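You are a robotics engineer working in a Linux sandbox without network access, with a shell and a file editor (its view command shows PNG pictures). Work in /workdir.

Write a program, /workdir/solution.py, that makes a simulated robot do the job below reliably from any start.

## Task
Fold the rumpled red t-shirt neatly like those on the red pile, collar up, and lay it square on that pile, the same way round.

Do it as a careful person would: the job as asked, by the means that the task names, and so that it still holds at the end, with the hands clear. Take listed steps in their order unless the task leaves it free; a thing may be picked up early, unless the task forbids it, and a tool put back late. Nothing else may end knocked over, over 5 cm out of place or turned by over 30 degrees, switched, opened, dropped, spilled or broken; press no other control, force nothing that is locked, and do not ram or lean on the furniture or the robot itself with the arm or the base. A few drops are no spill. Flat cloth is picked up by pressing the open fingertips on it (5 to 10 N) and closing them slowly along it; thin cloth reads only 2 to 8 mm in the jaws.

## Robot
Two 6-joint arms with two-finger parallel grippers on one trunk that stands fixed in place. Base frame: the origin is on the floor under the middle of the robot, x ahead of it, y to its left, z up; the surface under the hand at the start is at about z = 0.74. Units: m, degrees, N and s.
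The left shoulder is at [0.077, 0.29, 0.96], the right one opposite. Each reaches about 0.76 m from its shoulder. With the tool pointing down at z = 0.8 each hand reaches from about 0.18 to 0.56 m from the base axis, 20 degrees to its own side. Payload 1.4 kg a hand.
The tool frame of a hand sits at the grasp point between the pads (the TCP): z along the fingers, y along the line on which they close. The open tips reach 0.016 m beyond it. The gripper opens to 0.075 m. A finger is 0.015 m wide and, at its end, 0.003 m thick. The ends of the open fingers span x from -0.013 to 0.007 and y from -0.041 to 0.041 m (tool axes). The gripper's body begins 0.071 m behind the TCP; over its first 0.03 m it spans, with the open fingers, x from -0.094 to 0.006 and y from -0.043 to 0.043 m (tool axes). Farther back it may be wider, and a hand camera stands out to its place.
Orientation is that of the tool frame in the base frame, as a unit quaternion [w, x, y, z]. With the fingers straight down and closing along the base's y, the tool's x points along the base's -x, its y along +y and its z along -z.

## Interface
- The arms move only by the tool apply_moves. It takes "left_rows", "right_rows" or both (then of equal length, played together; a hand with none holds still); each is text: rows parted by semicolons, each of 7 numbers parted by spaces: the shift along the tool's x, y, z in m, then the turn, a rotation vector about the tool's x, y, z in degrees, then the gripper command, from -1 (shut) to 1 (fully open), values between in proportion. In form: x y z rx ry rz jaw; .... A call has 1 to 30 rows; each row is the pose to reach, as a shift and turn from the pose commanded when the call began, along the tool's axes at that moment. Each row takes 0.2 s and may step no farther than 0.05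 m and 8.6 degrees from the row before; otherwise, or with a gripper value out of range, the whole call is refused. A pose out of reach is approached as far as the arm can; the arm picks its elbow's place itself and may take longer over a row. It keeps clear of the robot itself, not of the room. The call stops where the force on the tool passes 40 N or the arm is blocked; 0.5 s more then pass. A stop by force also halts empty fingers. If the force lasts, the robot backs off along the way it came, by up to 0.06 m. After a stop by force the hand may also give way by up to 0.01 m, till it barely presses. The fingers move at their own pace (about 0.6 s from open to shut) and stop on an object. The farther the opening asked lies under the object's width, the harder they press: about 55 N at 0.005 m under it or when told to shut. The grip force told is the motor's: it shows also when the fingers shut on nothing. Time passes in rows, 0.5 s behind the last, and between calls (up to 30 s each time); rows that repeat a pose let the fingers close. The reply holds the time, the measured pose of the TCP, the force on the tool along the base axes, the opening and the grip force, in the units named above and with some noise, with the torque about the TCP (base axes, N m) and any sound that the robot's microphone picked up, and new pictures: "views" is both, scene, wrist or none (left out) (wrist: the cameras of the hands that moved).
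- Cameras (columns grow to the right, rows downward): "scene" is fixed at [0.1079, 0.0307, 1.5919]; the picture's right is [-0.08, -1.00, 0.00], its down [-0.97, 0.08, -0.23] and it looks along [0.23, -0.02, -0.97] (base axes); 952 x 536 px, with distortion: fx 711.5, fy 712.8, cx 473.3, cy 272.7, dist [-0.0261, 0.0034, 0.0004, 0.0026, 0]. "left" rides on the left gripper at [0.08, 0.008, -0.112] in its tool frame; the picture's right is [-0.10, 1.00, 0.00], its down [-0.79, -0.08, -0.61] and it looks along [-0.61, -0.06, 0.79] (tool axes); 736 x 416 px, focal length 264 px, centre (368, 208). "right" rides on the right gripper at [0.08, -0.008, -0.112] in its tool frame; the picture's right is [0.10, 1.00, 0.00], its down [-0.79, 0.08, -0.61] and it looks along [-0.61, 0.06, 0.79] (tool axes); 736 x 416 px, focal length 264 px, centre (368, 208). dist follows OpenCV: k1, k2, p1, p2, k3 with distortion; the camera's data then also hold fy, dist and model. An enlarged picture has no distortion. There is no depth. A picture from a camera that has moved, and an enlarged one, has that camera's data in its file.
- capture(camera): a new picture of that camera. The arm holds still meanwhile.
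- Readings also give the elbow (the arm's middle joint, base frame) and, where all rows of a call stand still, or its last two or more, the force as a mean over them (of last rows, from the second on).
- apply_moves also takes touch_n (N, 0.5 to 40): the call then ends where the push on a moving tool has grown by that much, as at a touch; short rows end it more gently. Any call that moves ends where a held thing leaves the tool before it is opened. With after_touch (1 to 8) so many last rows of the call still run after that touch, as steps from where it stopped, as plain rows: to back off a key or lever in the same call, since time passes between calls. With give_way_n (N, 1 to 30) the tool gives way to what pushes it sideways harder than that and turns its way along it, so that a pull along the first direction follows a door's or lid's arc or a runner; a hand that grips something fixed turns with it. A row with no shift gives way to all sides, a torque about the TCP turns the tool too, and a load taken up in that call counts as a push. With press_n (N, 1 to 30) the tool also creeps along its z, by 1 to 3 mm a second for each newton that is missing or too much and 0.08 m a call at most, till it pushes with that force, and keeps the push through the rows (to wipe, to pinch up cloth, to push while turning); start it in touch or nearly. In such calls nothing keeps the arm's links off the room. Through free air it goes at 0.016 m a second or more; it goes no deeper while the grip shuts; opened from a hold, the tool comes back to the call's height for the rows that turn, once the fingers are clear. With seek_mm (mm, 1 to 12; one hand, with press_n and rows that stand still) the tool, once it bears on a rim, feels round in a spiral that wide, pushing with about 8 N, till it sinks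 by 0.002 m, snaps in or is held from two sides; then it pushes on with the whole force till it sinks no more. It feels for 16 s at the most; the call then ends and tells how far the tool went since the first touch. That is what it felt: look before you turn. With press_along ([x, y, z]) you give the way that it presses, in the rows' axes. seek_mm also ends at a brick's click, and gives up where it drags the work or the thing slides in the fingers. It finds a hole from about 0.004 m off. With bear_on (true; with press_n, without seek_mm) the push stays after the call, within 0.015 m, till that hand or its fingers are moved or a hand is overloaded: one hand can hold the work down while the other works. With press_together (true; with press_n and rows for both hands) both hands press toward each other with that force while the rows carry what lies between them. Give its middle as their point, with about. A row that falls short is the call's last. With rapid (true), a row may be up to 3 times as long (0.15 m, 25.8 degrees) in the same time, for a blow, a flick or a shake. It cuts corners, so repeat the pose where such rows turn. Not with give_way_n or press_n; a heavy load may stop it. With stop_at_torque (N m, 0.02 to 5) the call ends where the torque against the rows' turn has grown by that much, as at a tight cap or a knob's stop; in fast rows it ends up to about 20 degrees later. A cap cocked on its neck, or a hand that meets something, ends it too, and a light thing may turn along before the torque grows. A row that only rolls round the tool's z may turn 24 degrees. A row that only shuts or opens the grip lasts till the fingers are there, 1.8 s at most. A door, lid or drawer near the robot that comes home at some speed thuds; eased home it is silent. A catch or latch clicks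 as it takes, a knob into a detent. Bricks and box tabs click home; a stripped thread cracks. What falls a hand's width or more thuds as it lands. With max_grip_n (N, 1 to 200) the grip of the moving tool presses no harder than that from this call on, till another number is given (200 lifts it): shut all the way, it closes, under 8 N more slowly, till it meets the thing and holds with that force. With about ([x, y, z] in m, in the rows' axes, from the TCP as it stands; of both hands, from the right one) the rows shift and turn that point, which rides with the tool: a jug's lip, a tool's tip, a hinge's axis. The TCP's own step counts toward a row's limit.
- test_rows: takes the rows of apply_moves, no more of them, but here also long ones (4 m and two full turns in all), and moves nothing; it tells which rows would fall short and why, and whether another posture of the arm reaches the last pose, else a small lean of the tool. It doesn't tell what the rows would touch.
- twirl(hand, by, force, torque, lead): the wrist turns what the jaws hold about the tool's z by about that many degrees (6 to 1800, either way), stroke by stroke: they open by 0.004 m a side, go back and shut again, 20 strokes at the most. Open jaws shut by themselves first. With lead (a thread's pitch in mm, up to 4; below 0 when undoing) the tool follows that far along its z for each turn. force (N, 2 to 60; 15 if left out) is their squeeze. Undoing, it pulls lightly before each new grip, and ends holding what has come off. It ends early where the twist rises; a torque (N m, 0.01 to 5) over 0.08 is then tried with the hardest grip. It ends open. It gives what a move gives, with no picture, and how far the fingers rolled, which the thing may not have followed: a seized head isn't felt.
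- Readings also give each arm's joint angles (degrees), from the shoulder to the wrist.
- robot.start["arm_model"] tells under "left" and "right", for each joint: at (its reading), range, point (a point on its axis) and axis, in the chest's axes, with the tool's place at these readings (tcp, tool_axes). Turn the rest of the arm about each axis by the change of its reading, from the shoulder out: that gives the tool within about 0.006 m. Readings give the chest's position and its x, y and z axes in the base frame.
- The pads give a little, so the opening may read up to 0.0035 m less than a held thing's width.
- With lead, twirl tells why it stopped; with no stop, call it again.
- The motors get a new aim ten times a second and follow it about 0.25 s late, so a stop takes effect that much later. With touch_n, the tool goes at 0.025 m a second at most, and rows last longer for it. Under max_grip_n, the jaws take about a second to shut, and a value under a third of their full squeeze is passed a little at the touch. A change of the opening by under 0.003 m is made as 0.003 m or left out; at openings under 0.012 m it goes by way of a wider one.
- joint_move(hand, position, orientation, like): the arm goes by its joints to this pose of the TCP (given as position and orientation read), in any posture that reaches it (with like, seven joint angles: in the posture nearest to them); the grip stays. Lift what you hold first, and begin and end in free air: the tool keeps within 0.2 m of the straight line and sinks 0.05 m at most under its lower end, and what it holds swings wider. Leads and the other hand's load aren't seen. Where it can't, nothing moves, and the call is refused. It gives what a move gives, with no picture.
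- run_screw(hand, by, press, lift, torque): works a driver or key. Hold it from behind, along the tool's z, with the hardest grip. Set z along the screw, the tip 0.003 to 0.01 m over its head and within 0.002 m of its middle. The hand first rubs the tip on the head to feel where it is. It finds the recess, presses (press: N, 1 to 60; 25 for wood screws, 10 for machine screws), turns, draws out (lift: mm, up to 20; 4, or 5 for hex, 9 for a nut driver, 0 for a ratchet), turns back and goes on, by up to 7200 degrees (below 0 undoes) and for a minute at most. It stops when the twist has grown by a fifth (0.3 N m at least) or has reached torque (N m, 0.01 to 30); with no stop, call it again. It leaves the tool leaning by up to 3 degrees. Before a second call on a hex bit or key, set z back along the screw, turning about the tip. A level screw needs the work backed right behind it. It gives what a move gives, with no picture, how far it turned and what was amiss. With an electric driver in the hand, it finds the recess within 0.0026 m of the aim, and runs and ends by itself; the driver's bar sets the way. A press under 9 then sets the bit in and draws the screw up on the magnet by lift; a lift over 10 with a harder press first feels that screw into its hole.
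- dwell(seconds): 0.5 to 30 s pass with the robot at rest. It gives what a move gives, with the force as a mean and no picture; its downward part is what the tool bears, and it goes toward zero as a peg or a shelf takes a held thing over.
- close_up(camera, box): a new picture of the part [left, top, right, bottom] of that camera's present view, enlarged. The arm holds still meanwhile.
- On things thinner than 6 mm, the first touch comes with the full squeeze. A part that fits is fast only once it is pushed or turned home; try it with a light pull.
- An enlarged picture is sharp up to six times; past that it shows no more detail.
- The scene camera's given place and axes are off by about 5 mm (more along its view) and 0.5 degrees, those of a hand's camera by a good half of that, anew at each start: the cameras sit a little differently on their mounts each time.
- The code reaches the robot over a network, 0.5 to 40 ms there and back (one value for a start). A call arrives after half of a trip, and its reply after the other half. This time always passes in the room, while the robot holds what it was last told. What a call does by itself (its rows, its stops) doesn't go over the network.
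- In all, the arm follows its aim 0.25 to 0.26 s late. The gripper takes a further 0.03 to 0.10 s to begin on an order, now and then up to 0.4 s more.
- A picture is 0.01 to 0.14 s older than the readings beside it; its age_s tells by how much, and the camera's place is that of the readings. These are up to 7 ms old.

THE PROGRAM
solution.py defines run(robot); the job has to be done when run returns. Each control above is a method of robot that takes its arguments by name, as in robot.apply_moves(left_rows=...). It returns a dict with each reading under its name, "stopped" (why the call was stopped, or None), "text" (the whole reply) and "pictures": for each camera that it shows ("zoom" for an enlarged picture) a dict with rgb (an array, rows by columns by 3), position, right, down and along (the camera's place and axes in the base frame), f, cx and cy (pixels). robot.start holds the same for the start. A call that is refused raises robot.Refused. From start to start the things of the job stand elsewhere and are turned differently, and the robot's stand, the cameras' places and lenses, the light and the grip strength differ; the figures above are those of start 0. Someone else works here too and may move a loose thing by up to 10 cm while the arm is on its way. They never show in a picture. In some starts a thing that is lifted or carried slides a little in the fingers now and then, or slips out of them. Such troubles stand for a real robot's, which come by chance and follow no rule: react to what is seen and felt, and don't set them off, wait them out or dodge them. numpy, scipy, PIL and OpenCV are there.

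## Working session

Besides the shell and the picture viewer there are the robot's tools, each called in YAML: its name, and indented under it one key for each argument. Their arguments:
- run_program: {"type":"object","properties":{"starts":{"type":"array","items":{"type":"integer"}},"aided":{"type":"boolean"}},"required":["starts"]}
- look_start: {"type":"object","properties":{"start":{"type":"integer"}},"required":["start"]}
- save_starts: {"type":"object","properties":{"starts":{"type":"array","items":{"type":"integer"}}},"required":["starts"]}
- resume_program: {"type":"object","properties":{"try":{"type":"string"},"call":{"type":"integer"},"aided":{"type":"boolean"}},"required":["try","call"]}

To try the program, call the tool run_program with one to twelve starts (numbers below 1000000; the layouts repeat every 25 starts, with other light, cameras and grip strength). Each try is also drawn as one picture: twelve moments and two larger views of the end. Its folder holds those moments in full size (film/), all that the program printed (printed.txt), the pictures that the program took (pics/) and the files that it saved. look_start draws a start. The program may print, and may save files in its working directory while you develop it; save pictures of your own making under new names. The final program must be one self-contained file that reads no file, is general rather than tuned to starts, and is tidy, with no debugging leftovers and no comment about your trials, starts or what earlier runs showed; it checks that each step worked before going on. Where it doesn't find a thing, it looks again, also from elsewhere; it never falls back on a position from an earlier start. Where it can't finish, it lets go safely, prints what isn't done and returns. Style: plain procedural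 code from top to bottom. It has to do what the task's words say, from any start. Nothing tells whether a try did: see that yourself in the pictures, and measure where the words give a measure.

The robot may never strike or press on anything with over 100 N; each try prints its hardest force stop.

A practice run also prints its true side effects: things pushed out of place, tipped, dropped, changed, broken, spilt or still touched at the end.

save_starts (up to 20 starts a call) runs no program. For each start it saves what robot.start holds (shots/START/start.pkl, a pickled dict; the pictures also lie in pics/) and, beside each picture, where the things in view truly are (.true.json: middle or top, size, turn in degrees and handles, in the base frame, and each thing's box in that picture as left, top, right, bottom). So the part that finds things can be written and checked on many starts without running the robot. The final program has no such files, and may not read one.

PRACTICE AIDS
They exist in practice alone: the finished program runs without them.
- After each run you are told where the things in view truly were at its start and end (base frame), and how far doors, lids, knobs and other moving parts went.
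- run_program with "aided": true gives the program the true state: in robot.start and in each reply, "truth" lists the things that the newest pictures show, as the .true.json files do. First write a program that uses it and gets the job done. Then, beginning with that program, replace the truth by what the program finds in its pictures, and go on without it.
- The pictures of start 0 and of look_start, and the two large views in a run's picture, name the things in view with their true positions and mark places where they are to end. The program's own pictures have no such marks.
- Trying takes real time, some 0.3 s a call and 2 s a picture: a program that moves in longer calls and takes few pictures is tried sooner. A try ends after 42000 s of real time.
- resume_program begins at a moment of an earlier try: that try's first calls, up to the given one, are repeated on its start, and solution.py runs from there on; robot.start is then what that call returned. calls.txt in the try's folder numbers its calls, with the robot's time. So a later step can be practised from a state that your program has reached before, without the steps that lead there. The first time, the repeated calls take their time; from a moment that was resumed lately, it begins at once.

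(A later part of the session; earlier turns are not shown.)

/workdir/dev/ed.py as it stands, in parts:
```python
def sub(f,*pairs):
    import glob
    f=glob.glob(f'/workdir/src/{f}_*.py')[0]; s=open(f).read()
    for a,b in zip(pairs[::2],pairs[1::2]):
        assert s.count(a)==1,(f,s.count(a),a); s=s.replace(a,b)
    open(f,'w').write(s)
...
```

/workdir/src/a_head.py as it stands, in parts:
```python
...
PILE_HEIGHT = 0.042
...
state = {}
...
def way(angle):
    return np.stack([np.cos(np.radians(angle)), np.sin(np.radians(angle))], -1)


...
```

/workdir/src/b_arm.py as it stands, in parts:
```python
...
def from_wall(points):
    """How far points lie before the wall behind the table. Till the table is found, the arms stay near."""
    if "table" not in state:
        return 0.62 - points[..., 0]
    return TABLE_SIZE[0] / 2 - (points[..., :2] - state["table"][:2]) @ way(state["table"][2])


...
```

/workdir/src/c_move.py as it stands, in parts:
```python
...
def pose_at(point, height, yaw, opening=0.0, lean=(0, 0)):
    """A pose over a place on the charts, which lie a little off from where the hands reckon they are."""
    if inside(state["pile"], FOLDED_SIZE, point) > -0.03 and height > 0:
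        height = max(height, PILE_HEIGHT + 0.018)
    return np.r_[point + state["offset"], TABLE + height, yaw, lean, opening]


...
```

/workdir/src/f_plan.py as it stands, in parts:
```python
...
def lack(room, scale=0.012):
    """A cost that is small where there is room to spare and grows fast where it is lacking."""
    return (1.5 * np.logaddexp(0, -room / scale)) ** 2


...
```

```bash
cd /workdir && cat src/f_plan* src/g_steps*
```

```text
# ---------------------------------------------------------------- where to lay the shirt

def lack(room, scale=0.012):
    """A cost that is small where there is room to spare and grows fast where it is lacking."""
    return (1.5 * np.logaddexp(0, -room / scale)) ** 2


def reach_cost(hand, points, height=0.0, yaw=None):
    """How hard it is to get the fingertips to places. With a yaw, they are to pinch there."""
    radius = length(points - BASE[hand][:2])
    cost = lack(radius - 0.14 - 0.15 * height) + lack(points[..., 0] - 0.205)
    if yaw is None:
        return cost + lack(0.755 - np.hypot(radius, TABLE + height - BASE[hand][2])) + lack(from_wall(points) - 0.03)
    askew = np.abs(wrap(yaw - bearing(hand, points), 180))
    cost += np.min([(turn / 25) ** 2 + lack(0.535 + 0.125 * np.cos(np.radians(askew - turn)) - radius) for turn in (0, 15, 30, 45)], 0)
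    cost += lack(-inside(state["pile"], FOLDED_SIZE, points) - 0.035) + lack(inside(state["table"], TABLE_SIZE, points) - 0.015)
    return cost + lack(from_wall(points) - 0.07 - 0.05 * np.abs(np.sin(np.radians(yaw - state["table"][2]))))


def pair_cost(left, right, height=0.0, yaw=None):
    """The same for both hands, each of which has to stay on its own side of the other's arm."""
    cost, crossed = 0, True
    for hand, own, other in (("left", left, right), ("right", right, left)):
        along, between = unit(own - BASE[hand][:2]), other - own
        aside = SIDE[hand] * (along[..., 1] * between[..., 0] - along[..., 0] * between[..., 1])
        beyond = np.maximum((along * between).sum(-1), 0)
        cost = cost + reach_cost(hand, own, height, yaw) + lack(np.hypot(aside, beyond) - np.minimum(0.15, 0.7 * length(between)))
        crossed = crossed & (aside < 0)
    return cost + 100 * crossed


def frame_between(points):
    """The frame midway between the hands' places that has the left one to its left."""
    return np.r_[(points["left"][:2] + points["right"][:2]) / 2, wrap(heading(points["left"] - points["right"]) - 90)]


def plan(start, lay, side, next_grips):
    """The frame in which to end a lay, so that the shirt lies free, in view and in reach for one of the next grips."""
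    frames = np.mgrid[0.21:0.74:0.015, -0.36:0.5:0.02, -97.5:98:7.5].reshape(3, -1).T
    frames = frames[inside(state["table"], TABLE_SIZE, frames[:, :2]) > 0]
    ahead, aside = side * way(frames[:, 2]), way(frames[:, 2] + 90)
    turn = np.abs(wrap(frames[:, 2] - start[2]))
    cost = (turn / 90) ** 2 + lack(100 - turn, 8)
    for toward, height, _ in lay["path"][:2] + lay["path"][-1:]:
        middle = frames[:, :2] + toward * ahead
        cost += pair_cost(middle + lay["span"] / 2 * aside, middle - lay["span"] / 2 * aside, height)
    frames, ahead, aside, cost = (values[cost < cost.min() + 25] for values in (frames, ahead, aside, cost))
    places = [frames[:, :2] + toward * ahead + left * aside for toward, left in lay["covers"]]
    middle = np.mean(places, 0)
    cost += (length(middle - state["table"][:2]) / 0.25) ** 2
    for place in places:
        on_pile = np.maximum(*inside(state["pile"], FOLDED_SIZE, np.array([place, (place + middle) / 2])))
        cost += np.minimum(lack(-on_pile - 0.015), 5 if lay in (BY_CORNERS, BY_CUFFS) else 60)
        cost += lack(from_wall(place) - 0.01)
        cost += 0.3 * lack(inside(state["table"], TABLE_SIZE, place)) + 0.03 * lack(value_at(state["in view"], place), 0.03)
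    choices = []
    for grips in next_grips:
        left, right = (frames[:, :2] + toward * ahead + left * aside for toward, left in grips[:2])
        choices.append(1.5 * pair_cost(left, right, 0, frames[:, 2] + side * grips[2]))
    cost += np.min(choices, 0) if choices else 0
    dbg("plan", start, "->", frames[cost.argmin()], "side", side, "cost", cost.min().round(1))  # dbg
    return frames[cost.argmin()]


def assign(pairs, yaw=None):
    """Of pairs of places, the easiest to pinch, shared out among the hands, and its cost."""
    choices = [dict(zip(HANDS, pair[::order])) for pair in pairs for order in (1, -1)]
    costs = [pair_cost(c["left"], c["right"], 0, frame_between(c)[2] if yaw is None else yaw) for c in choices]
    return choices[int(np.argmin(costs))], min(costs)


# ---------------------------------------------------------------- taking the shirt up and laying it down

def grip_stance(points, yaw, opening, later, give=20, inward=(0, 0)):
    """Pinching poses at the places, each hand that way round which also suits the later (frame, height, span)s."""
    middle = np.mean(list(points.values()), 0)
    leans = {hand: lean * unit(middle - points[hand]) for hand, lean in zip(points, inward)}
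    found = []
    for flips in np.ndindex(*[2] * len(points)):
        yaws = {hand: yaw + 180 * flip for hand, flip in zip(points, flips)}
        goals, strain = stance({h: pose_at(points[h], 0, yaws[h], opening, leans[h]) for h in points}, level=True, give=give)
        cost = strain
        for frame, height, span in later if strain < 80 else ():
            twists = {hand: yaws[hand] - frame_between(points)[2] for hand in HANDS}
            cost += 0.5 * min(stance(side_by_side(frame, height, span, twists), give=give)[1], 60)
        found.append((cost + 100 * (strain >= 80), strain, goals))
    _, strain, goals = min(found, key=lambda f: f[0])
    dbg("stance", {h: g[3:6].round() for h, g in goals.items()}, [(round(float(f[0])), round(float(f[1]))) for f in found])  # dbg
    return goals if strain < 50 else None


def aim(chart, points, goals):
    """Hovers over the goals and corrects them by the hands' own pictures. Fails if the shirt has been moved."""
    hovers = {hand: pose_at(points[hand], 0.06, goal[3], goal[6]) for hand, goal in goals.items()}
    if len(hovers) == 2:
        across = points["left"] - points["right"]
        for hand in HANDS:
            hovers[hand][:2] += SIDE[hand] * max(0.11 - length(across) / 2, 0) * unit(across)
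    if not travel(stance(hovers)[0]):
        return False
    offsets = {}
    for hand in goals:
        picture = take_picture(hand)
        error, fit = register(hand, picture, chart)
        keep("aim", hand=hand, picture=picture, chart=chart, point=points[hand])  # dbg
        dbg("register", hand, "offset", -error[:3], np.degrees(error[3:]).round(1), "fit", round(fit, 2))  # dbg
        if fit > 0.55 and length(error[:2] + state["offset"]) < 0.05:
            offsets[hand] = -error[:2]
    state["misfits"] = 0 if offsets else state["misfits"] + 1
    if offsets:
        state["offset"] = state["offset"] + np.clip(np.mean(list(offsets.values()), 0) - state["offset"], -state["doubt"], state["doubt"])
        state["doubt"] = max(0.7 * state["doubt"], 0.006)
    for hand, goal in goals.items():
        goal[:2] = points[hand] + offsets.get(hand, state["offset"]) - 0.00015 * goal[4:6]
    return state["misfits"] != 1


def grasp(shirt, points, goals, thickness=EMPTY_JAWS, gathers=1):
    """Pinches the shirt at the places, and gathers it anew till the jaws hold that thickness of cloth."""
    if goals is None or not (aim(shirt["chart"], points, goals) or any(map(holds, HANDS))):
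        return False
    move(raised(goals, 0.05))
    for count in range(1, 4):
        pinch(goals, 16 if thickness > TWO_LAYERS else 10)
        move(raised(goals, 0.03 if count >= gathers else 0.012, 0))
        goals = {h: goals[h] for h in goals if count < gathers or not holds(h) or state["reply"][h + "_width"] < thickness}
        if not goals or count == 3:
            break
        for hand, goal in goals.items():
            goal[:2] += 0.007 * (not holds(hand)) * unit(shirt["points"].mean(0) - points[hand])
        move(raised(goals, 0.012, 0), raised(goals, 0.018, 0.03), raised(goals, 0.026))
    return all(map(holds, points))


def side_by_side(frame, height, span, twists, rise=0.0):
    """Wished poses for hands that hold cloth on either side of a frame, the left one higher by the rise."""
    return {hand: pose_at(out_of(frame, [0, SIDE[hand] * span / 2]), height + SIDE[hand] * rise / 2, frame[2] + twists[hand])
            for hand in HANDS}


def ahead_of(frame, by):
    return np.r_[out_of(frame, [by, 0]), frame[2]]


def hold():
    """The frame between the hands, their distance and their yaws in that frame."""
    frame = frame_between(present()) - np.r_[state["offset"], 0]
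    return frame, length((state["left"] - state["right"])[:2]), {hand: state[hand][3] - frame[2] for hand in HANDS}


def hang_and_lay(lay, end, side, upper="left"):
    """Lifts the shirt till it hangs taut between the hands, and draws it onto the table along the lay's path."""
    start, span, twists = hold()
    path = [(ahead_of(end, side * toward), height, SIDE[upper] * rise) for toward, height, rise in lay["path"]]
    top, height, rise = path[0]
    span = max(span, 0.335) if lay is BY_CORNERS else span + 0.01 * (lay is TO_AND_FRO)
    halfway = start + np.r_[(top - start)[:2], wrap(top[2] - start[2])] / 2
    wishes = [side_by_side(halfway, 0.58 * height, span, twists), side_by_side(top, height, span, twists, rise)]
    lifted = move(*stances(wishes))
    if lifted and all(map(holds, HANDS)):
        span = tauten(lay["span"] + 0.01 * (lay is not BY_CORNERS))
    legs = stances(side_by_side(frame, height, span, twists, rise) for frame, height, rise in path)
    legs[:0] = legs[:1] * 3
    if state["left"][2] < TABLE + 0.1:
        move(raised(present(), TABLE + 0.015 - state["left"][2]))
    elif any(map(holds, HANDS)) and not move(*legs) and any(map(holds, HANDS)) and state["left"][2] > TABLE + 0.1:
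        move(*legs)


def relay(shirt, points, yaw, opening, lay, side, next_grips, upper="left"):
    end = plan(frame_between(points), lay, side, next_grips)
    later = [(ahead_of(end, side * toward), height, lay["span"]) for toward, height, _ in (lay["path"][0], lay["path"][-1])]
    if grasp(shirt, points, grip_stance(points, yaw, opening, later), EMPTY_JAWS if lay is BY_CUFFS else TWO_LAYERS):
        hang_and_lay(lay, end, side, upper)
    let_go()


def trailing_side(points, shirt):
    """On which side of the line between the hands most of the shirt lies: 1 beyond it, -1 before it."""
    return 1 if into(frame_between(points), shirt["points"].mean(0))[0] > 0 else -1


# ---------------------------------------------------------------- opening the shirt

def cuff_of(shirt, sleeve):
    """Where to pinch a sleeve: a little within its outermost corner."""
    corner = sleeve[np.argmax(length(sleeve - shirt["points"].mean(0)))]
    return corner + 0.033 * unit(unit(sleeve.mean(0) - corner) + unit(shirt["points"].mean(0) - corner))


def rim_of(shirt, angle):
    """Where to pinch the shirt's outermost part in a direction."""
    corner = shirt["points"][np.argmax(shirt["points"] @ way(angle))]
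    return corner + 0.021 * unit(shirt["points"][length(shirt["points"] - corner) < 0.05].mean(0) - corner)


def open_heap(shirt):
    """Draws aside the cloth that covers a peeping cuff, takes that cuff as well, and spreads the shirt by the two."""
    if area(shirt["mask"]) > 0.05 or not shirt["pale"] or len(shirt["pale"][0]) > 900:
        return False
    peeping = shirt["pale"][0].mean(0)
    outward = heading(peeping - shirt["points"].mean(0))
    cover = rim_of(shirt, outward + 42)
    dbg("OPEN HEAP", outward, cover)  # dbg
    if grasp(shirt, {"right": cover}, grip_stance({"right": cover}, outward + 67, 0.03, ())):
        angles = outward + np.arange(100, 161, 10)
        ends = cover + 0.19 * way(angles)
        end = ends[np.argmin(reach_cost("right", ends, 0.1) + lack(ends[:, 0] - 0.25) + np.arange(len(ends)) * 0.15)]
        yaw = state["right"][3]
        move(raised(present(["right"]), 0.058), stance({"right": pose_at(end, 0.103, yaw - 40)})[0])
        chart = chart_beside_pile(take_picture("scene"))
        found = patches((chart >= PALE) & (length(GRID - peeping) < 0.25), 0.008)
        shirt = describe(chart, found[0]) if found else None
        keep("look", chart=chart, mask=found[0] if found else None)  # dbg
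        if holds("right") and shirt and shirt["pale"]:
            cuff = cuff_of(shirt, shirt["pale"][0])
            if grasp(shirt, {"left": cuff}, grip_stance({"left": cuff}, outward + 12, 0.03, ())):
                hang_and_lay(BY_CORNERS, plan(hold()[0], BY_CORNERS, 1, [((0, 0.18), (0.3, -0.01), 55)]), 1)
    let_go()
    return True


def spread_by_cuffs(shirt):
    """Hangs the shirt by both cuffs and lays it down with its front up."""
    if shirt["frame"] is None:
        return False
    sleeves = [[part for part in shirt["pale"] if 400 < len(part) < 4000
                and length(into(shirt["frame"], part.mean(0)) - [0.07, 0.17 * side]) < 0.1] for side in (1, -1)]
    if not all(sleeves):
        return False
    cuffs = [cuff_of(shirt, parts[0]) for parts in sleeves]
    points, cost = assign([cuffs])
    dbg("CUFFS", points, cost)  # dbg
    if cost > 30:
        return False
    side = -1 if points["left"] is cuffs[0] else 1
    yaw = frame_between(points)[2]
    relay(shirt, points, yaw - 0.4 * np.clip(yaw, -60, 60), 0.035, BY_CUFFS, side, [((0.27, 0.14), (0.27, -0.14), 0)])
    return True


def smooth_by_hem(shirt):
    """Hangs the shirt by the corners of its hem, which lays it down flat."""
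    if shirt["frame"] is None:
        return False
    frame, places = straightened(shirt, np.arange(-0.17, -0.02, 0.02))
    if not all(0.26 < np.ptp(section(places, 0, at)) < 0.35 for at in (-0.18, -0.12, -0.06)):
        return False
    corners = []
    for side in (1, -1):
        at = section(places, 1, side * 0.12)[0] + 0.021
        corners.append(out_of(frame, [at, side * (max(side * section(places, 0, at)) - 0.014)]))
    points, cost = assign([corners])
    dbg("HEM", points, cost)  # dbg
    if cost > 30 or length(corners[0] - corners[1]) < 0.21:
        return False
    lines = [((0.37, side * 0.08), (0, side * 0.085))[::order] + (0,) for side in (1, -1) for order in (1, -1)]
    relay(shirt, points, frame[2], 0.045, BY_HEM, trailing_side(points, shirt), lines)
    return True


def shake_out(shirt):
    """Hangs a shirt of no known shape by two far-apart places of its rim, and turns it over if its back is up."""
    rim = [rim_of(shirt, angle + 7 * state["round"]) for angle in range(0, 360, 20)]
    pairs = [(a, b) for i, a in enumerate(rim) for b in rim[:i]]
    points = min((assign([pair]) for pair in pairs), key=lambda c: c[1] - 60 * min(length(c[0]["left"] - c[0]["right"]), 0.4))[0]
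    back_up = sum(map(len, shirt["pale"])) > 0.55 * len(shirt["points"])
    dbg("SHAKE", points, back_up)  # dbg
    relay(shirt, points, frame_between(points)[2], 0.03, BY_CUFFS, trailing_side(points, shirt) * (-1 if back_up else 1), [])
    return True


# ---------------------------------------------------------------- folding it

def fold_sides(shirt):
    """Hangs a flat shirt from one fold line and lays it to and fro, which turns both sides under."""
    if shirt["neck"] is None:
        return False
    frame, places = straightened(shirt, np.arange(-0.19, -0.02, 0.02))
    neck = into(frame, shirt["neck"])
    widths = np.array([np.ptp(section(places, 0, at)) for at in (-0.2, -0.14, -0.08, -0.03)])
    lengths = np.array([np.ptp(section(places, 1, at)) for at in (-0.085, 0.085)])
    bare = all(abs(into(frame, part.mean(0))[1]) > 0.125 for part in shirt["pale"])
    dbg("flat?", neck, widths, lengths, bare)  # dbg
    if not (bare and neck[0] > 0.142 and abs(neck[1]) < 0.032 and lengths.min() > 0.37 and np.abs(widths - 0.314).max() < 0.032):
        return False
    lines = []
    for side in (1, -1):
        shoulder, hem = neck[1] + side * 0.078, side * 0.081
        lines.append([out_of(frame, [section(places, 1, shoulder)[1] - 0.017, shoulder]),
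                      out_of(frame, [section(places, 1, hem)[0] + 0.017, hem])])
    points, cost = assign(lines, frame[2])
    dbg("SIDES", frame, points, cost)  # dbg
    if cost > 30:
        return False
    upper = max(HANDS, key=lambda hand: into(frame, points[hand])[0])
    side = trailing_side(points, shirt)
    relay(shirt, points, frame[2], 0.03, TO_AND_FRO, side, [((0.018, 0), (0.155, 0))[::side * SIDE[upper]] + (0,)], upper)
    return True


def as_strip(shirt):
    """The frame in the middle of the last fold, and the width there, if the shirt lies as a neat strip."""
    if shirt["frame"] is None:
        return None
    frame, places = straightened(shirt, np.arange(-0.2, 0.13, 0.02))
    widths = np.array([np.ptp(section(places, 0, at)) for at in np.arange(-0.2, 0.15, 0.03)])
    ends = section(places, 1, 0)
    dbg("strip?", frame, shirt["frame"], "widths", widths, "ends", ends, "neck", None if shirt["neck"] is None else into(frame, shirt["neck"]), [len(p) for p in shirt["pale"]])  # dbg
    if widths.max() > 0.235 or widths.min() < 0.12 or np.ptp(ends) < 0.38:
        return None
    at = ends[1] - 0.228
    return np.r_[out_of(frame, [at, section(places, 0, at).mean()]), frame[2]], np.ptp(section(places, 0, at))


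def within_reach(frame, height, span):
    """The frame shifted, rather sideways than back, till both hands reach, and how far to the left it went."""
    shifts = np.mgrid[-0.08:0.001:0.004, -0.12:0.121:0.004].reshape(2, -1).T
    cost = length(shifts / [0.01, 0.04]) ** 2
    for hand in HANDS:
        radius = length(out_of(frame, shifts + [0, SIDE[hand] * span / 2]) + state["offset"] - BASE[hand][:2])
        cost += 1e5 * np.maximum(np.hypot(radius, TABLE + height - BASE[hand][2]) - 0.768, 0)
    shift = shifts[cost.argmin()]
    return np.r_[out_of(frame, shift), frame[2]], shift[1]


def lay_on_pile(shirt, fold, width, pile):
    """Lifts the strip across its middle, so that it hangs doubled, and lays it on the pile, collar first."""
    span = width - 2 * V("inset")
    points = {hand: out_of(fold, [0, SIDE[hand] * span / 2]) for hand in HANDS}
    path = [(*within_reach(ahead_of(pile, ahead), height, span), height) for ahead, height in ONTO_PILE]
    dbg("ONTO PILE", fold, width, pile, np.array([into(pile, p[0][:2]) for p in path]).T.ravel())  # dbg
    later = [(frame, height, span) for frame, _, height in (path[0], path[-1])]
    if not grasp(shirt, points, grip_stance(points, fold[2] + 90, V("openings")[0], later, 6, (30, 10)), FOUR_LAYERS, len(V("openings"))):
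        return False
    start, _, twists = hold()
    span = length((measured("left") - measured("right"))[:2]) + 0.004
    leans = {hand: into(np.r_[0, 0, start[2]], state[hand][4:6]) + [20, -SIDE[hand] * V("more")] for hand in HANDS}
    all_wishes = []
    for frame, aside, height in [(start, 0, 0.25), ((start + path[0][0]) / 2, 0, 0.28)] + path:
        tilt = np.arcsin(np.clip(aside / 0.21, -0.5, 0.5)) * (height > 0.15)
        wishes = side_by_side(frame, height, span * np.cos(tilt), twists, -span * np.sin(tilt))
        for hand in HANDS:
            wishes[hand][4:6] = out_of(np.r_[0, 0, frame[2]], leans[hand] - [0, np.degrees(tilt)])
        all_wishes.append(wishes)
    legs = stances(all_wishes, 6)
    for hand in HANDS: dbg("   legs", *[leg[hand][3:6].round().astype(int) for leg in legs])  # dbg
    return move(*legs[:3]) and all(map(holds, HANDS)) and take_picture("scene") and move(*legs[2:])


def run(robot):
    state.update(robot=robot, reply=robot.start, offset=np.zeros(2), doubt=0.015, misfits=0, mounts={})
    for hand in HANDS:
        state[hand] = measured(hand)
        picture, axes = robot.start["pictures"][hand], tool_axes(state[hand])[0]
        state["mounts"][hand] = (picture["position"] - state[hand][:3]) @ axes, camera_axes(picture) @ axes, picture["f"]
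    if not survey():
        print("Not done: the pile of folded shirts was not found.")
        return
    for state["round"] in range(7):
        shirt = look()
        if time.time() - T0 > 6000: return  # dbg
        if shirt is None:
            print("Not done: the shirt was not found.")
            return
        strip = as_strip(shirt)
        if strip:
            extra = {"strip zoom": zoom(shirt["points"]), "fold": strip[0]}  # dbg
            above = overlook("right", state["pile"], FOLDED_SIZE + 0.06)
            travel({"right": above})
            before = take_picture("right")
            pile = np.r_[feel_for_pile() - state["offset"], state["pile"][2]]
            laid = lay_on_pile(shirt, *strip, pile)
            let_go()
            if laid:
                take_picture("scene")  # dbg
                extra["zoom"] = zoom(out_of(state["pile"], [(a, b) for a in (-0.14, 0.14) for b in (-0.13, 0.13)]))  # dbg
                travel({"right": above})
                keep("final", before=before, after=take_picture("right"), **extra)  # dbg
                return
        else:
            fold_sides(shirt) or smooth_by_hem(shirt) or spread_by_cuffs(shirt) or open_heap(shirt) or shake_out(shirt)
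    take_picture("scene")  # dbg
def zoom(points):  # dbg
    c, r, _ = project(state["scene"], np.c_[points, np.full(len(points), 0.77)])  # dbg
    box = [int(max(c.min() - 10, 0)), int(max(r.min() - 10, 0)), int(min(c.max() + 10, 951)), int(min(r.max() + 10, 535))]  # dbg
    if box[2] - box[0] > 60 and box[3] - box[1] > 60: return dict(state["robot"].close_up(camera="scene", box=box)["pictures"]["zoom"])  # dbg
```

```bash
cd /workdir && ls dev runs | head -120 && cat dev/mocks.sh dev/build.sh dev/ed.py dev/x.sh dev/exp_head.py && cat dev/mock.py
```

```text
dev:
__pycache__
build.sh
dry.py
ed.py
exp_head.py
fin.py
l.sh
last.sh
lib.py
mock.py
mocks.sh
motion.py
sheet.py
u.py
x.sh
z.py

runs:
002_start1
004_start0
005_start0
006_start0
006_start100
006_start125
006_start25
006_start50
006_start75
007_start0
008_start0
008_start100
008_start125
008_start150
008_start175
008_start25
008_start50
008_start75
009_start0
009_start25
009_start50
009_start75
010_start0
010_start25
010_start50
010_start75
011_start0
011_start25
011_start50
011_start75
012_start50
013_start50
014_start50
015_start0
015_start25
015_start50
015_start75
016_start25
017_start50
018_start50
019_start50
020_start50
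021_start50
022_start100
022_start125
022_start150
022_start175
023_start100
024_start100
025_start100
026_start100
027_start100
028_start100
029_start100
030_start100
031_start100
032_start100
033_start100
034_start100
035_start100
036_start100
037_start100
038_start100
039_start100
040_start201
040_start204
040_start205
040_start211
040_start212
040_start215
041_start100
042_start100
#!/bin/bash
cd /workdir; dev/build.sh; (python3 dev/mock.py $1 > /tmp/o1 2>&1 & python3 dev/mock.py $2 >/tmp/o2 2>&1; wait); cat /tmp/o1 /tmp/o2 | sed 's/array//g; s/  */ /g' | grep -v -E "${3:-XXX}"
#!/bin/bash
cd /workdir; cat src/?_*.py > solution.py
def sub(f,*pairs):
    import glob
    f=glob.glob(f'/workdir/src/{f}_*.py')[0]; s=open(f).read()
    for a,b in zip(pairs[::2],pairs[1::2]):
        assert s.count(a)==1,(f,s.count(a),a); s=s.replace(a,b)
    open(f,'w').write(s)
def fn(name,text):
    "replace function"
    import glob,re
    for f in glob.glob('/workdir/src/?_*.py'):
        s=open(f).read(); m=re.search(rf'^def {name}\(.*?(?=\n+^\S|\n*\Z)',s,re.S|re.M)
        if m:
            open(f,'w').write(s[:m.start()]+text.strip('\n')+s[m.end():] if text else s[:m.start()]+s[m.end():].lstrip('\n')); return
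    raise KeyError(name)
#!/bin/bash
cd /workdir; (cat src/?_*.py; echo; cat dev/exp_head.py /tmp/x.py) > solution.py; python3 -c "import solution"

def resume(robot, n, pkl=None):
    st = pickle.load(open(f"/workdir/shots/{n}/start.pkl", "rb"))
    state.update(robot=robot, reply=st, offset=np.zeros(2), doubt=0.015, misfits=0, mounts={}, round=0)
    for hand in HANDS:
        state[hand] = measured(hand)
        picture, axes = st["pictures"][hand], tool_axes(state[hand])[0]
        state["mounts"][hand] = (picture["position"] - state[hand][:3]) @ axes, camera_axes(picture) @ axes, picture["f"]
    if pkl: state.update(pickle.load(open("/workdir/runs/" + pkl, "rb"))["state"])
    state["reply"] = robot.start
    for hand in HANDS: state[hand] = measured(hand)
    if not pkl: survey()
def finish(**k):
    take_picture("scene")
    keep("final", zoom=zoom(out_of(state["pile"], [(a, b) for a in (-0.15, 0.15) for b in (-0.14, 0.14)])), **k)
def zoom(points):
    c, r, _ = project(state["scene"], np.c_[points, np.full(len(points), 0.77)])
    box = [int(max(c.min() - 10, 0)), int(max(r.min() - 10, 0)), int(min(c.max() + 10, 951)), int(min(r.max() + 10, 535))]
    if box[2] - box[0] > 60 and box[3] - box[1] > 60: return dict(state["robot"].close_up(camera="scene", box=box)["pictures"]["zoom"])
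"""mock robot: kinematic, with flat textures for the cloth. usage: mock.py start [v]"""
import sys,os,json,time; sys.path.insert(0,'/workdir/dev'); sys.path.insert(0,'/workdir')
import numpy as np, cv2, u
from scipy.spatial.transform import Rotation as Rot
import solution as S
def tex(f,z,frame,seed):
    p=u.load(f); rgb=S.from_above(p,p['rgb'],z); L=np.log(cv2.GaussianBlur(rgb.astype(np.float32),(0,0),.6)+4)
    R=L[...,0]-L[...,1]-.55*(L[...,1]-L[...,2])
    m=[m for m in S.patches(R>0.2,0.01) if S.value_at(m,np.array(seed))][0]
    return np.dstack([rgb,m.astype(np.uint8)*255]),np.array(frame,float)
R='/workdir/runs/'
TEX=dict(heap=tex('/workdir/shots/0/pics/000_scene.png',0.01,(0.372,0.009,0),(0.37,0)),
 pile=tex('/workdir/shots/19/pics/000_scene.png',0.042,(0.658,0.028,46),(0.658,0.026)),
 pulled=tex(R+'022_start125/pics/015_scene.png',0.006,(0.39,0.17,0),(0.4,0.05)),
 U=tex(R+'022_start125/pics/015_scene.png',0.006,(0.26,0.02,0),(0.4,0.05)),
 A=tex(R+'022_start125/pics/027_scene.png',0.006,(0.572,0.1,0),(0.4,0.05)),
 flat=tex(R+'022_start125/pics/036_scene.png',0.006,(0.212,0.1,0),(0.4,0.05)),
 strip=tex(R+'030_start100/pics/051_scene.png',0.006,(0.48,0.026,-35),(0.42,0.06)))
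class Robot:
    Refused=ValueError
    def __init__(s,n):
        st=u.start(n); s.start=st; s.t=0; s.calls=0; s.rng=np.random.default_rng(n)
        s.P={h:[np.array(st[h+'_position']),Rot.from_quat(np.roll(st[h+'_orientation'],-1)).as_matrix()] for h in S.HANDS}; s.w={h:0.075 for h in S.HANDS}
        s.mount={h:((st['pictures'][h]['position']-s.P[h][0])@s.P[h][1],S.camera_axes(st['pictures'][h])@s.P[h][1]) for h in S.HANDS}
        T=[t for c in ('scene','right','left') for t in json.load(open(f'/workdir/shots/{n%25}/pics/000_{c}.true.json'))['things']]
        p=max((t for t in T if t['name'].startswith('folded')),key=lambda t:t['centre'][2]); h=[t for t in T if t['name']=='red t-shirt'][0]
        s.pile=np.r_[p['centre'][:2],p['yaw']+90]; s.table=np.r_[S.out_of(np.r_[s.pile[:2],round(s.pile[2]/45)*45],(0.057,0.297)),round(s.pile[2]/45)*45]
        h0=[t for t in json.load(open('/workdir/shots/0/pics/000_scene.true.json'))['things'] if t['name']=='red t-shirt'][0]
        a=lambda h:S.heading(np.array(h['own_corners'][3])-h['own_corners'][2])
        s.heap=np.r_[h['centre'][:2],S.wrap(a(h)-a(h0))]; s.cloth=('heap',s.heap,(1,1)); s.err={h:Rot.from_rotvec(s.rng.normal(0,0.04,3)).as_matrix() for h in S.HANDS}; s.off=np.r_[s.rng.normal(0,0.008,2),0]
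    def rep(s):
        r=dict(time_s=round(s.t,1),stopped=None,text='',pictures={})
        for h in S.HANDS:
            r.update({h+'_position':list(s.P[h][0]),h+'_orientation':list(np.roll(Rot.from_matrix(s.P[h][1]).as_quat(),1)),h+'_width':max(s.w[h],0.006),h+'_contact_force':[0,0,17]})
        return r
    def tip(s,h): return s.P[h][0]+S.TIP*s.P[h][1][:,2]
    def apply_moves(s,**k):
        rows={h:[np.array(x.split(),float) for x in k[h+'_rows'].split(';')] for h in S.HANDS if h+'_rows' in k}; P0=dict(s.P); n=len(next(iter(rows.values())))
        for i in range(n):
            both=all(w<1e-3 for w in s.w.values())
            for h in rows:
                v=rows[h][i]; p,A=P0[h]; new=[p+A@v[:3],A@Rot.from_rotvec(np.radians(v[3:6])).as_matrix()]
                assert np.linalg.norm(new[0]-s.P[h][0])<0.05*(1+k['rapid']) and np.degrees(Rot.from_matrix(new[1].T@s.P[h][1]).magnitude())<8.6*(1+k['rapid']),(new,s.P[h])
                s.P[h]=new; s.w[h]=(v[6]+1)*0.0375
            fr=S.frame_between({h:s.tip(h) for h in S.HANDS})
            if s.cloth[0]=='heap' and s.w['right']<1e-3 and s.tip('right')[2]<0.75: s.cloth=('pulled',s.heap,(1,1))
            if both and s.tip('left')[2]>0.85: s.last=fr
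            if both and s.tip('left')[2]<0.745 and s.cloth[0]=='flat': s.up=1 if S.into(s.cloth[1],s.tip('left')[:2])[0]>0.2 else -1
            if both and s.w['left']>1e-3:
                side=np.sign(S.into(fr,s.last[:2])[0]); nx=dict(pulled='U',U='A',A='flat',flat='strip',strip='pile',pile='pile')[s.cloth[0]]
                s.cloth=(nx,fr,(-side,s.up) if nx=='strip' else (1,1))
                if nx=='pile': s.cloth=(nx,S.ahead_of(fr,0.093),(1,1)); print('   landed',S.into(s.pile,s.cloth[1][:2]),round(fr[2]-s.pile[2],1))
        s.t+=0.2*n+0.5; s.calls+=1; return s.rep()
    def capture(s,camera,**k):
        t0=time.process_time(); p=dict(s.start['pictures'][camera]); pos=p['position']+s.off; A=S.camera_axes(p)
        if camera!='scene':
            q,M=s.P[camera]; p['position']=q+M@s.mount[camera][0]; A=s.mount[camera][1]@M.T; p['right'],p['down'],p['along']=A
            pos=q+s.err[camera]@(p['position']-q); A=A@s.err[camera].T
        else: p['dist']=np.zeros(5); p['fy']=p['f']
        H,W=p['rgb'].shape[:2]; v,c=np.indices((H,W)); d=np.dstack([(c-p['cx'])/p['f'],(v-p['cy'])/p['f'],np.ones((H,W))])@A
        at=lambda z: pos[:2]+d[...,:2]*(pos[2]-S.TABLE-z)/np.maximum(-d[...,2:],1e-3)
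        im=np.where((S.inside(s.table,S.TABLE_SIZE,at(0))>0)[...,None],np.uint8([185,175,150]),np.uint8([130,120,105]))
        for (name,fr,mir),z in ((('pile',s.pile,(1,1)),0.042),(s.cloth,0.06 if s.cloth[0]=='pile' else 0.006)):
            T,f0=TEX[name]; g=((S.out_of(f0,S.into(fr,at(z))*mir)-S.GRID[0,0])/S.CELL).astype(np.float32)
            w=cv2.remap(T,g[...,1],g[...,0],cv2.INTER_LINEAR); im=np.where(w[...,3:]>128,w[...,:3],im)
        p['rgb']=im; r=s.rep(); r['pictures']={camera:p}; s.pics.append(cv2.resize(im[...,::-1],(368,208))); s.rt+=time.process_time()-t0; return r
    def close_up(s,**k): return dict(pictures=dict(zoom={}))
for n in map(int,sys.argv[1].split(',')):
    os.makedirs(f'/tmp/dry_start{n}',exist_ok=True); os.chdir(f'/tmp/dry_start{n}'); open('log.txt','w'); S.state.clear(); S.keep=lambda *a,**k:0
    r=Robot(n); r.pics=[]; r.rt=0; t=time.process_time(); print('== start',n,'pile',r.pile,'heap',r.heap,'off',r.off)
    try: S.run(r)
    finally:
        print('   sim',round(r.t,1),'calls',r.calls,'cpu',round(time.process_time()-t-r.rt,1),flush=True); u.tile(r.pics,5,'/workdir/pics/a.png')
        os.system("grep -E '!!|plan|SHAKE|search|filled|ONTO|stance' log.txt|cut -c1-200" if len(sys.argv)<3 else "cut -c1-240 log.txt")
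```

```bash
cd /workdir && python3 - <<'E'
import sys; sys.path.insert(0,'dev')
from ed import *
sub('c','''        height = max(height, PILE_HEIGHT + 0.018)
''','''        height = max(height, PILE_HEIGHT + 0.018)
    point = point - max(0.035 - from_wall(point), 0) * way(state["table"][2])
''')
sub('f','lack(from_wall(points) - 0.03)','lack(from_wall(points) - 0.005)')
E
dev/mocks.sh 0,13 22 'stance'
```

```text
== start 0 pile [ 0.333 -0.297 1. ] heap [0.372 0.009 0. ] off [0.01 0.008 0. ]
 landed [0.135 0.445] 64.0
 landed [-0.002 0.002] 1.6
 sim 134.6 calls 62 cpu 3.8
[1|18.2] plan [ 0.247 -0.111 13.597] -> [0.225 0.02 0. ] side 1 cost 0.4
[2|31.7] plan [ 0.376 0.096 60.809] -> [0.57 0.2 0. ] side -1 cost 1.9
[3|52.8] plan [ 0.281 0.191 -0.468] -> [0.21 0.06 0. ] side 1 cost 4.8
[4|73.8] plan [ 0.392 -0.028 -89.672] -> [ 0.48 0.04 -30. ] side -1 cost 0.7
[5|98.7] ONTO PILE [ 0.413 0.059 64.583] 0.18093913089671365 [ 0.321 -0.302 2.586] [ 0.115 0.11 0.027 -0.058 -0.093 0. 0. 0. -0. 0. ]
[6|102.0] !! arms 0.002
== start 13 pile [ 0.333 -0.197 1. ] heap [ 0.331 0.148 -19.977] off [0.015 0. 0. ]
 landed [0.134 0.195] -45.8
 landed [0.002 0.003] 1.6
 sim 124.8 calls 62 cpu 3.8
[7|19.2] plan [ 0.239 0.082 22.092] -> [0.225 0.14 0. ] side 1 cost 0.7
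[8|31.7] plan [ 0.368 0.212 61.078] -> [0.555 0.24 0. ] side -1 cost 1.2
[9|53.8] plan [ 0.265 0.227 -0.428] -> [0.21 0.1 0. ] side 1 cost 6.6
[10|74.8] plan [ 0.391 0.01 90.411] -> [ 0.345 0.02 37.5 ] side 1 cost 1.1
[11|99.9] ONTO PILE [ 0.387 0.069 -46.228] 0.18027122158560244 [ 0.323 -0.191 2.551] [ 0.115 0.11 0.027 -0.058 -0.093 -0. 0. 0. -0. -0. ]
== start 22 pile [ 0.587 0.026 46. ] heap [ 0.375 0.265 21.552] off [0.008 0.01 0. ]
 sim 32.9 calls 17 cpu 3.0
[2|19.0] plan [ 0.304 0.105 36.532] -> [ 0.24 0.26 -15. ] side 1 cost 10.5
[2|32.9] plan [ 0.401 0.307 47.33 ] -> [0.57 0.22 0. ] side -1 cost 11.0
[3|32.9] plan [ 0.401 0.307 47.33 ] -> [0.57 0.22 0. ] side -1 cost 11.0
[3|32.9] plan [ 0.401 0.307 47.33 ] -> [0.57 0.22 0. ] side -1 cost 11.0
[4|32.9] plan [ 0.401 0.307 47.33 ] -> [0.57 0.22 0. ] side -1 cost 11.0
[4|32.9] plan [ 0.401 0.307 47.33 ] -> [0.57 0.22 0. ] side -1 cost 11.0
[5|32.9] plan [ 0.401 0.307 47.33 ] -> [0.57 0.22 0. ] side -1 cost 11.0
```

```bash
cd /workdir && python3 dev/mock.py 22 v | sed 's/array//g; s/  */ /g' | grep -v '^\[[0-9|.]*\] |' | head -40
```

```text
== start 22 pile [ 0.587 0.026 46. ] heap [ 0.375 0.265 21.552] off [0.008 0.01 0. ]
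 sim 32.9 calls 17 cpu 2.4
[1|3.1] pile [ 0.578 0.016 46.688] table [ 0.41 0.266 45.188] [-0.058 -0.295]
[1|3.1] OPEN HEAP -169.1389439764582 [0.317 0.173]
[1|3.1] stance {'right': ([78., 3., 15.])} [(5, 5), (0, 0)]
[1|7.0] register right offset [0.008 0.011 0.001] [-1.2 2.5 -2.4] fit 1.0
[1|12.9] stance {'left': ([ 23., -14., -6.])} [(16, 16), (0, 0)]
[1|15.0] register left offset [ 0.005 0.014 -0.001] [-0.9 -1. -1.1] fit 0.92
[1|19.0] plan [ 0.304 0.105 36.532] -> [ 0.24 0.26 -15. ] side 1 cost 10.5
[2|32.9] strip? [ 0.358 0.232 52.809] [ 0.357 0.233 50.88 ] widths [0.09 0.132 0.165 0.203 0.228 0.25 0.27 0.329 0.4 0.424 0.415 0.366] ends [-0.216 0.187] neck [0.157 0.004] [2443, 2152]
[2|32.9] flat? [0.153 0.033] [0.09 0.166 0.231 0.265] [0.306 0.316] True
[2|32.9] CUFFS {'left': ([0.262, 0.434]), 'right': ([0.54 , 0.179])} 6.681475949585809
[2|32.9] plan [ 0.401 0.307 47.33 ] -> [0.57 0.22 0. ] side -1 cost 11.0
[2|32.9] stance {'left': ([28., 0., 0.]), 'right': ([43., 29., 27.])} [(69, 66), (208, 108), (194, 94), (236, 136)]
[2|32.9] strip? [ 0.358 0.232 52.809] [ 0.357 0.233 50.88 ] widths [0.09 0.132 0.165 0.203 0.228 0.25 0.27 0.329 0.4 0.424 0.415 0.366] ends [-0.216 0.187] neck [0.157 0.004] [2443, 2152]
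[2|32.9] flat? [0.153 0.033] [0.09 0.166 0.231 0.265] [0.306 0.316] True
[2|32.9] CUFFS {'left': ([0.262, 0.434]), 'right': ([0.54 , 0.179])} 6.681475949585809
[2|32.9] plan [ 0.401 0.307 47.33 ] -> [0.57 0.22 0. ] side -1 cost 11.0
[2|32.9] stance {'left': ([28., 0., 0.]), 'right': ([43., 29., 27.])} [(69, 66), (208, 108), (194, 94), (236, 136)]
[3|32.9] strip? [ 0.358 0.232 52.809] [ 0.357 0.233 50.88 ] widths [0.09 0.132 0.165 0.203 0.228 0.25 0.27 0.329 0.4 0.424 0.415 0.366] ends [-0.216 0.187] neck [0.157 0.004] [2443, 2152]
[3|32.9] flat? [0.153 0.033] [0.09 0.166 0.231 0.265] [0.306 0.316] True
[3|32.9] CUFFS {'left': ([0.262, 0.434]), 'right': ([0.54 , 0.179])} 6.681475949585809
[3|32.9] plan [ 0.401 0.307 47.33 ] -> [0.57 0.22 0. ] side -1 cost 11.0
[3|32.9] stance {'left': ([28., 0., 0.]), 'right': ([43., 29., 27.])} [(69, 66), (208, 108), (194, 94), (236, 136)]
[3|32.9] strip? [ 0.358 0.232 52.809] [ 0.357 0.233 50.88 ] widths [0.09 0.132 0.165 0.203 0.228 0.25 0.27 0.329 0.4 0.424 0.415 0.366] ends [-0.216 0.187] neck [0.157 0.004] [2443, 2152]
[3|32.9] flat? [0.153 0.033] [0.09 0.166 0.231 0.265] [0.306 0.316] True
[3|32.9] CUFFS {'left': ([0.262, 0.434]), 'right': ([0.54 , 0.179])} 6.681475949585809
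[3|32.9] plan [ 0.401 0.307 47.33 ] -> [0.57 0.22 0. ] side -1 cost 11.0
[3|32.9] stance {'left': ([28., 0., 0.]), 'right': ([43., 29., 27.])} [(69, 66), (208, 108), (194, 94), (236, 136)]
[3|32.9] strip? [ 0.358 0.232 52.809] [ 0.357 0.233 50.88 ] widths [0.09 0.132 0.165 0.203 0.228 0.25 0.27 0.329 0.4 0.424 0.415 0.366] ends [-0.216 0.187] neck [0.157 0.004] [2443, 2152]
[3|32.9] flat? [0.153 0.033] [0.09 0.166 0.231 0.265] [0.306 0.316] True
[3|32.9] CUFFS {'left': ([0.262, 0.434]), 'right': ([0.54 , 0.179])} 6.681475949585809
[3|32.9] plan [ 0.401 0.307 47.33 ] -> [0.57 0.22 0. ] side -1 cost 11.0
[4|32.9] stance {'left': ([28., 0., 0.]), 'right': ([43., 29., 27.])} [(69, 66), (208, 108), (194, 94), (236, 136)]
[4|32.9] strip? [ 0.358 0.232 52.809] [ 0.357 0.233 50.88 ] widths [0.09 0.132 0.165 0.203 0.228 0.25 0.27 0.329 0.4 0.424 0.415 0.366] ends [-0.216 0.187] neck [0.157 0.004] [2443, 2152]
[4|32.9] flat? [0.153 0.033] [0.09 0.166 0.231 0.265] [0.306 0.316] True
[4|32.9] CUFFS {'left': ([0.262, 0.434]), 'right': ([0.54 , 0.179])} 6.681475949585809
[4|32.9] plan [ 0.401 0.307 47.33 ] -> [0.57 0.22 0. ] side -1 cost 11.0
[4|32.9] stance {'left': ([28., 0., 0.]), 'right': ([43., 29., 27.])} [(69, 66), (208, 108), (194, 94), (236, 136)]
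```

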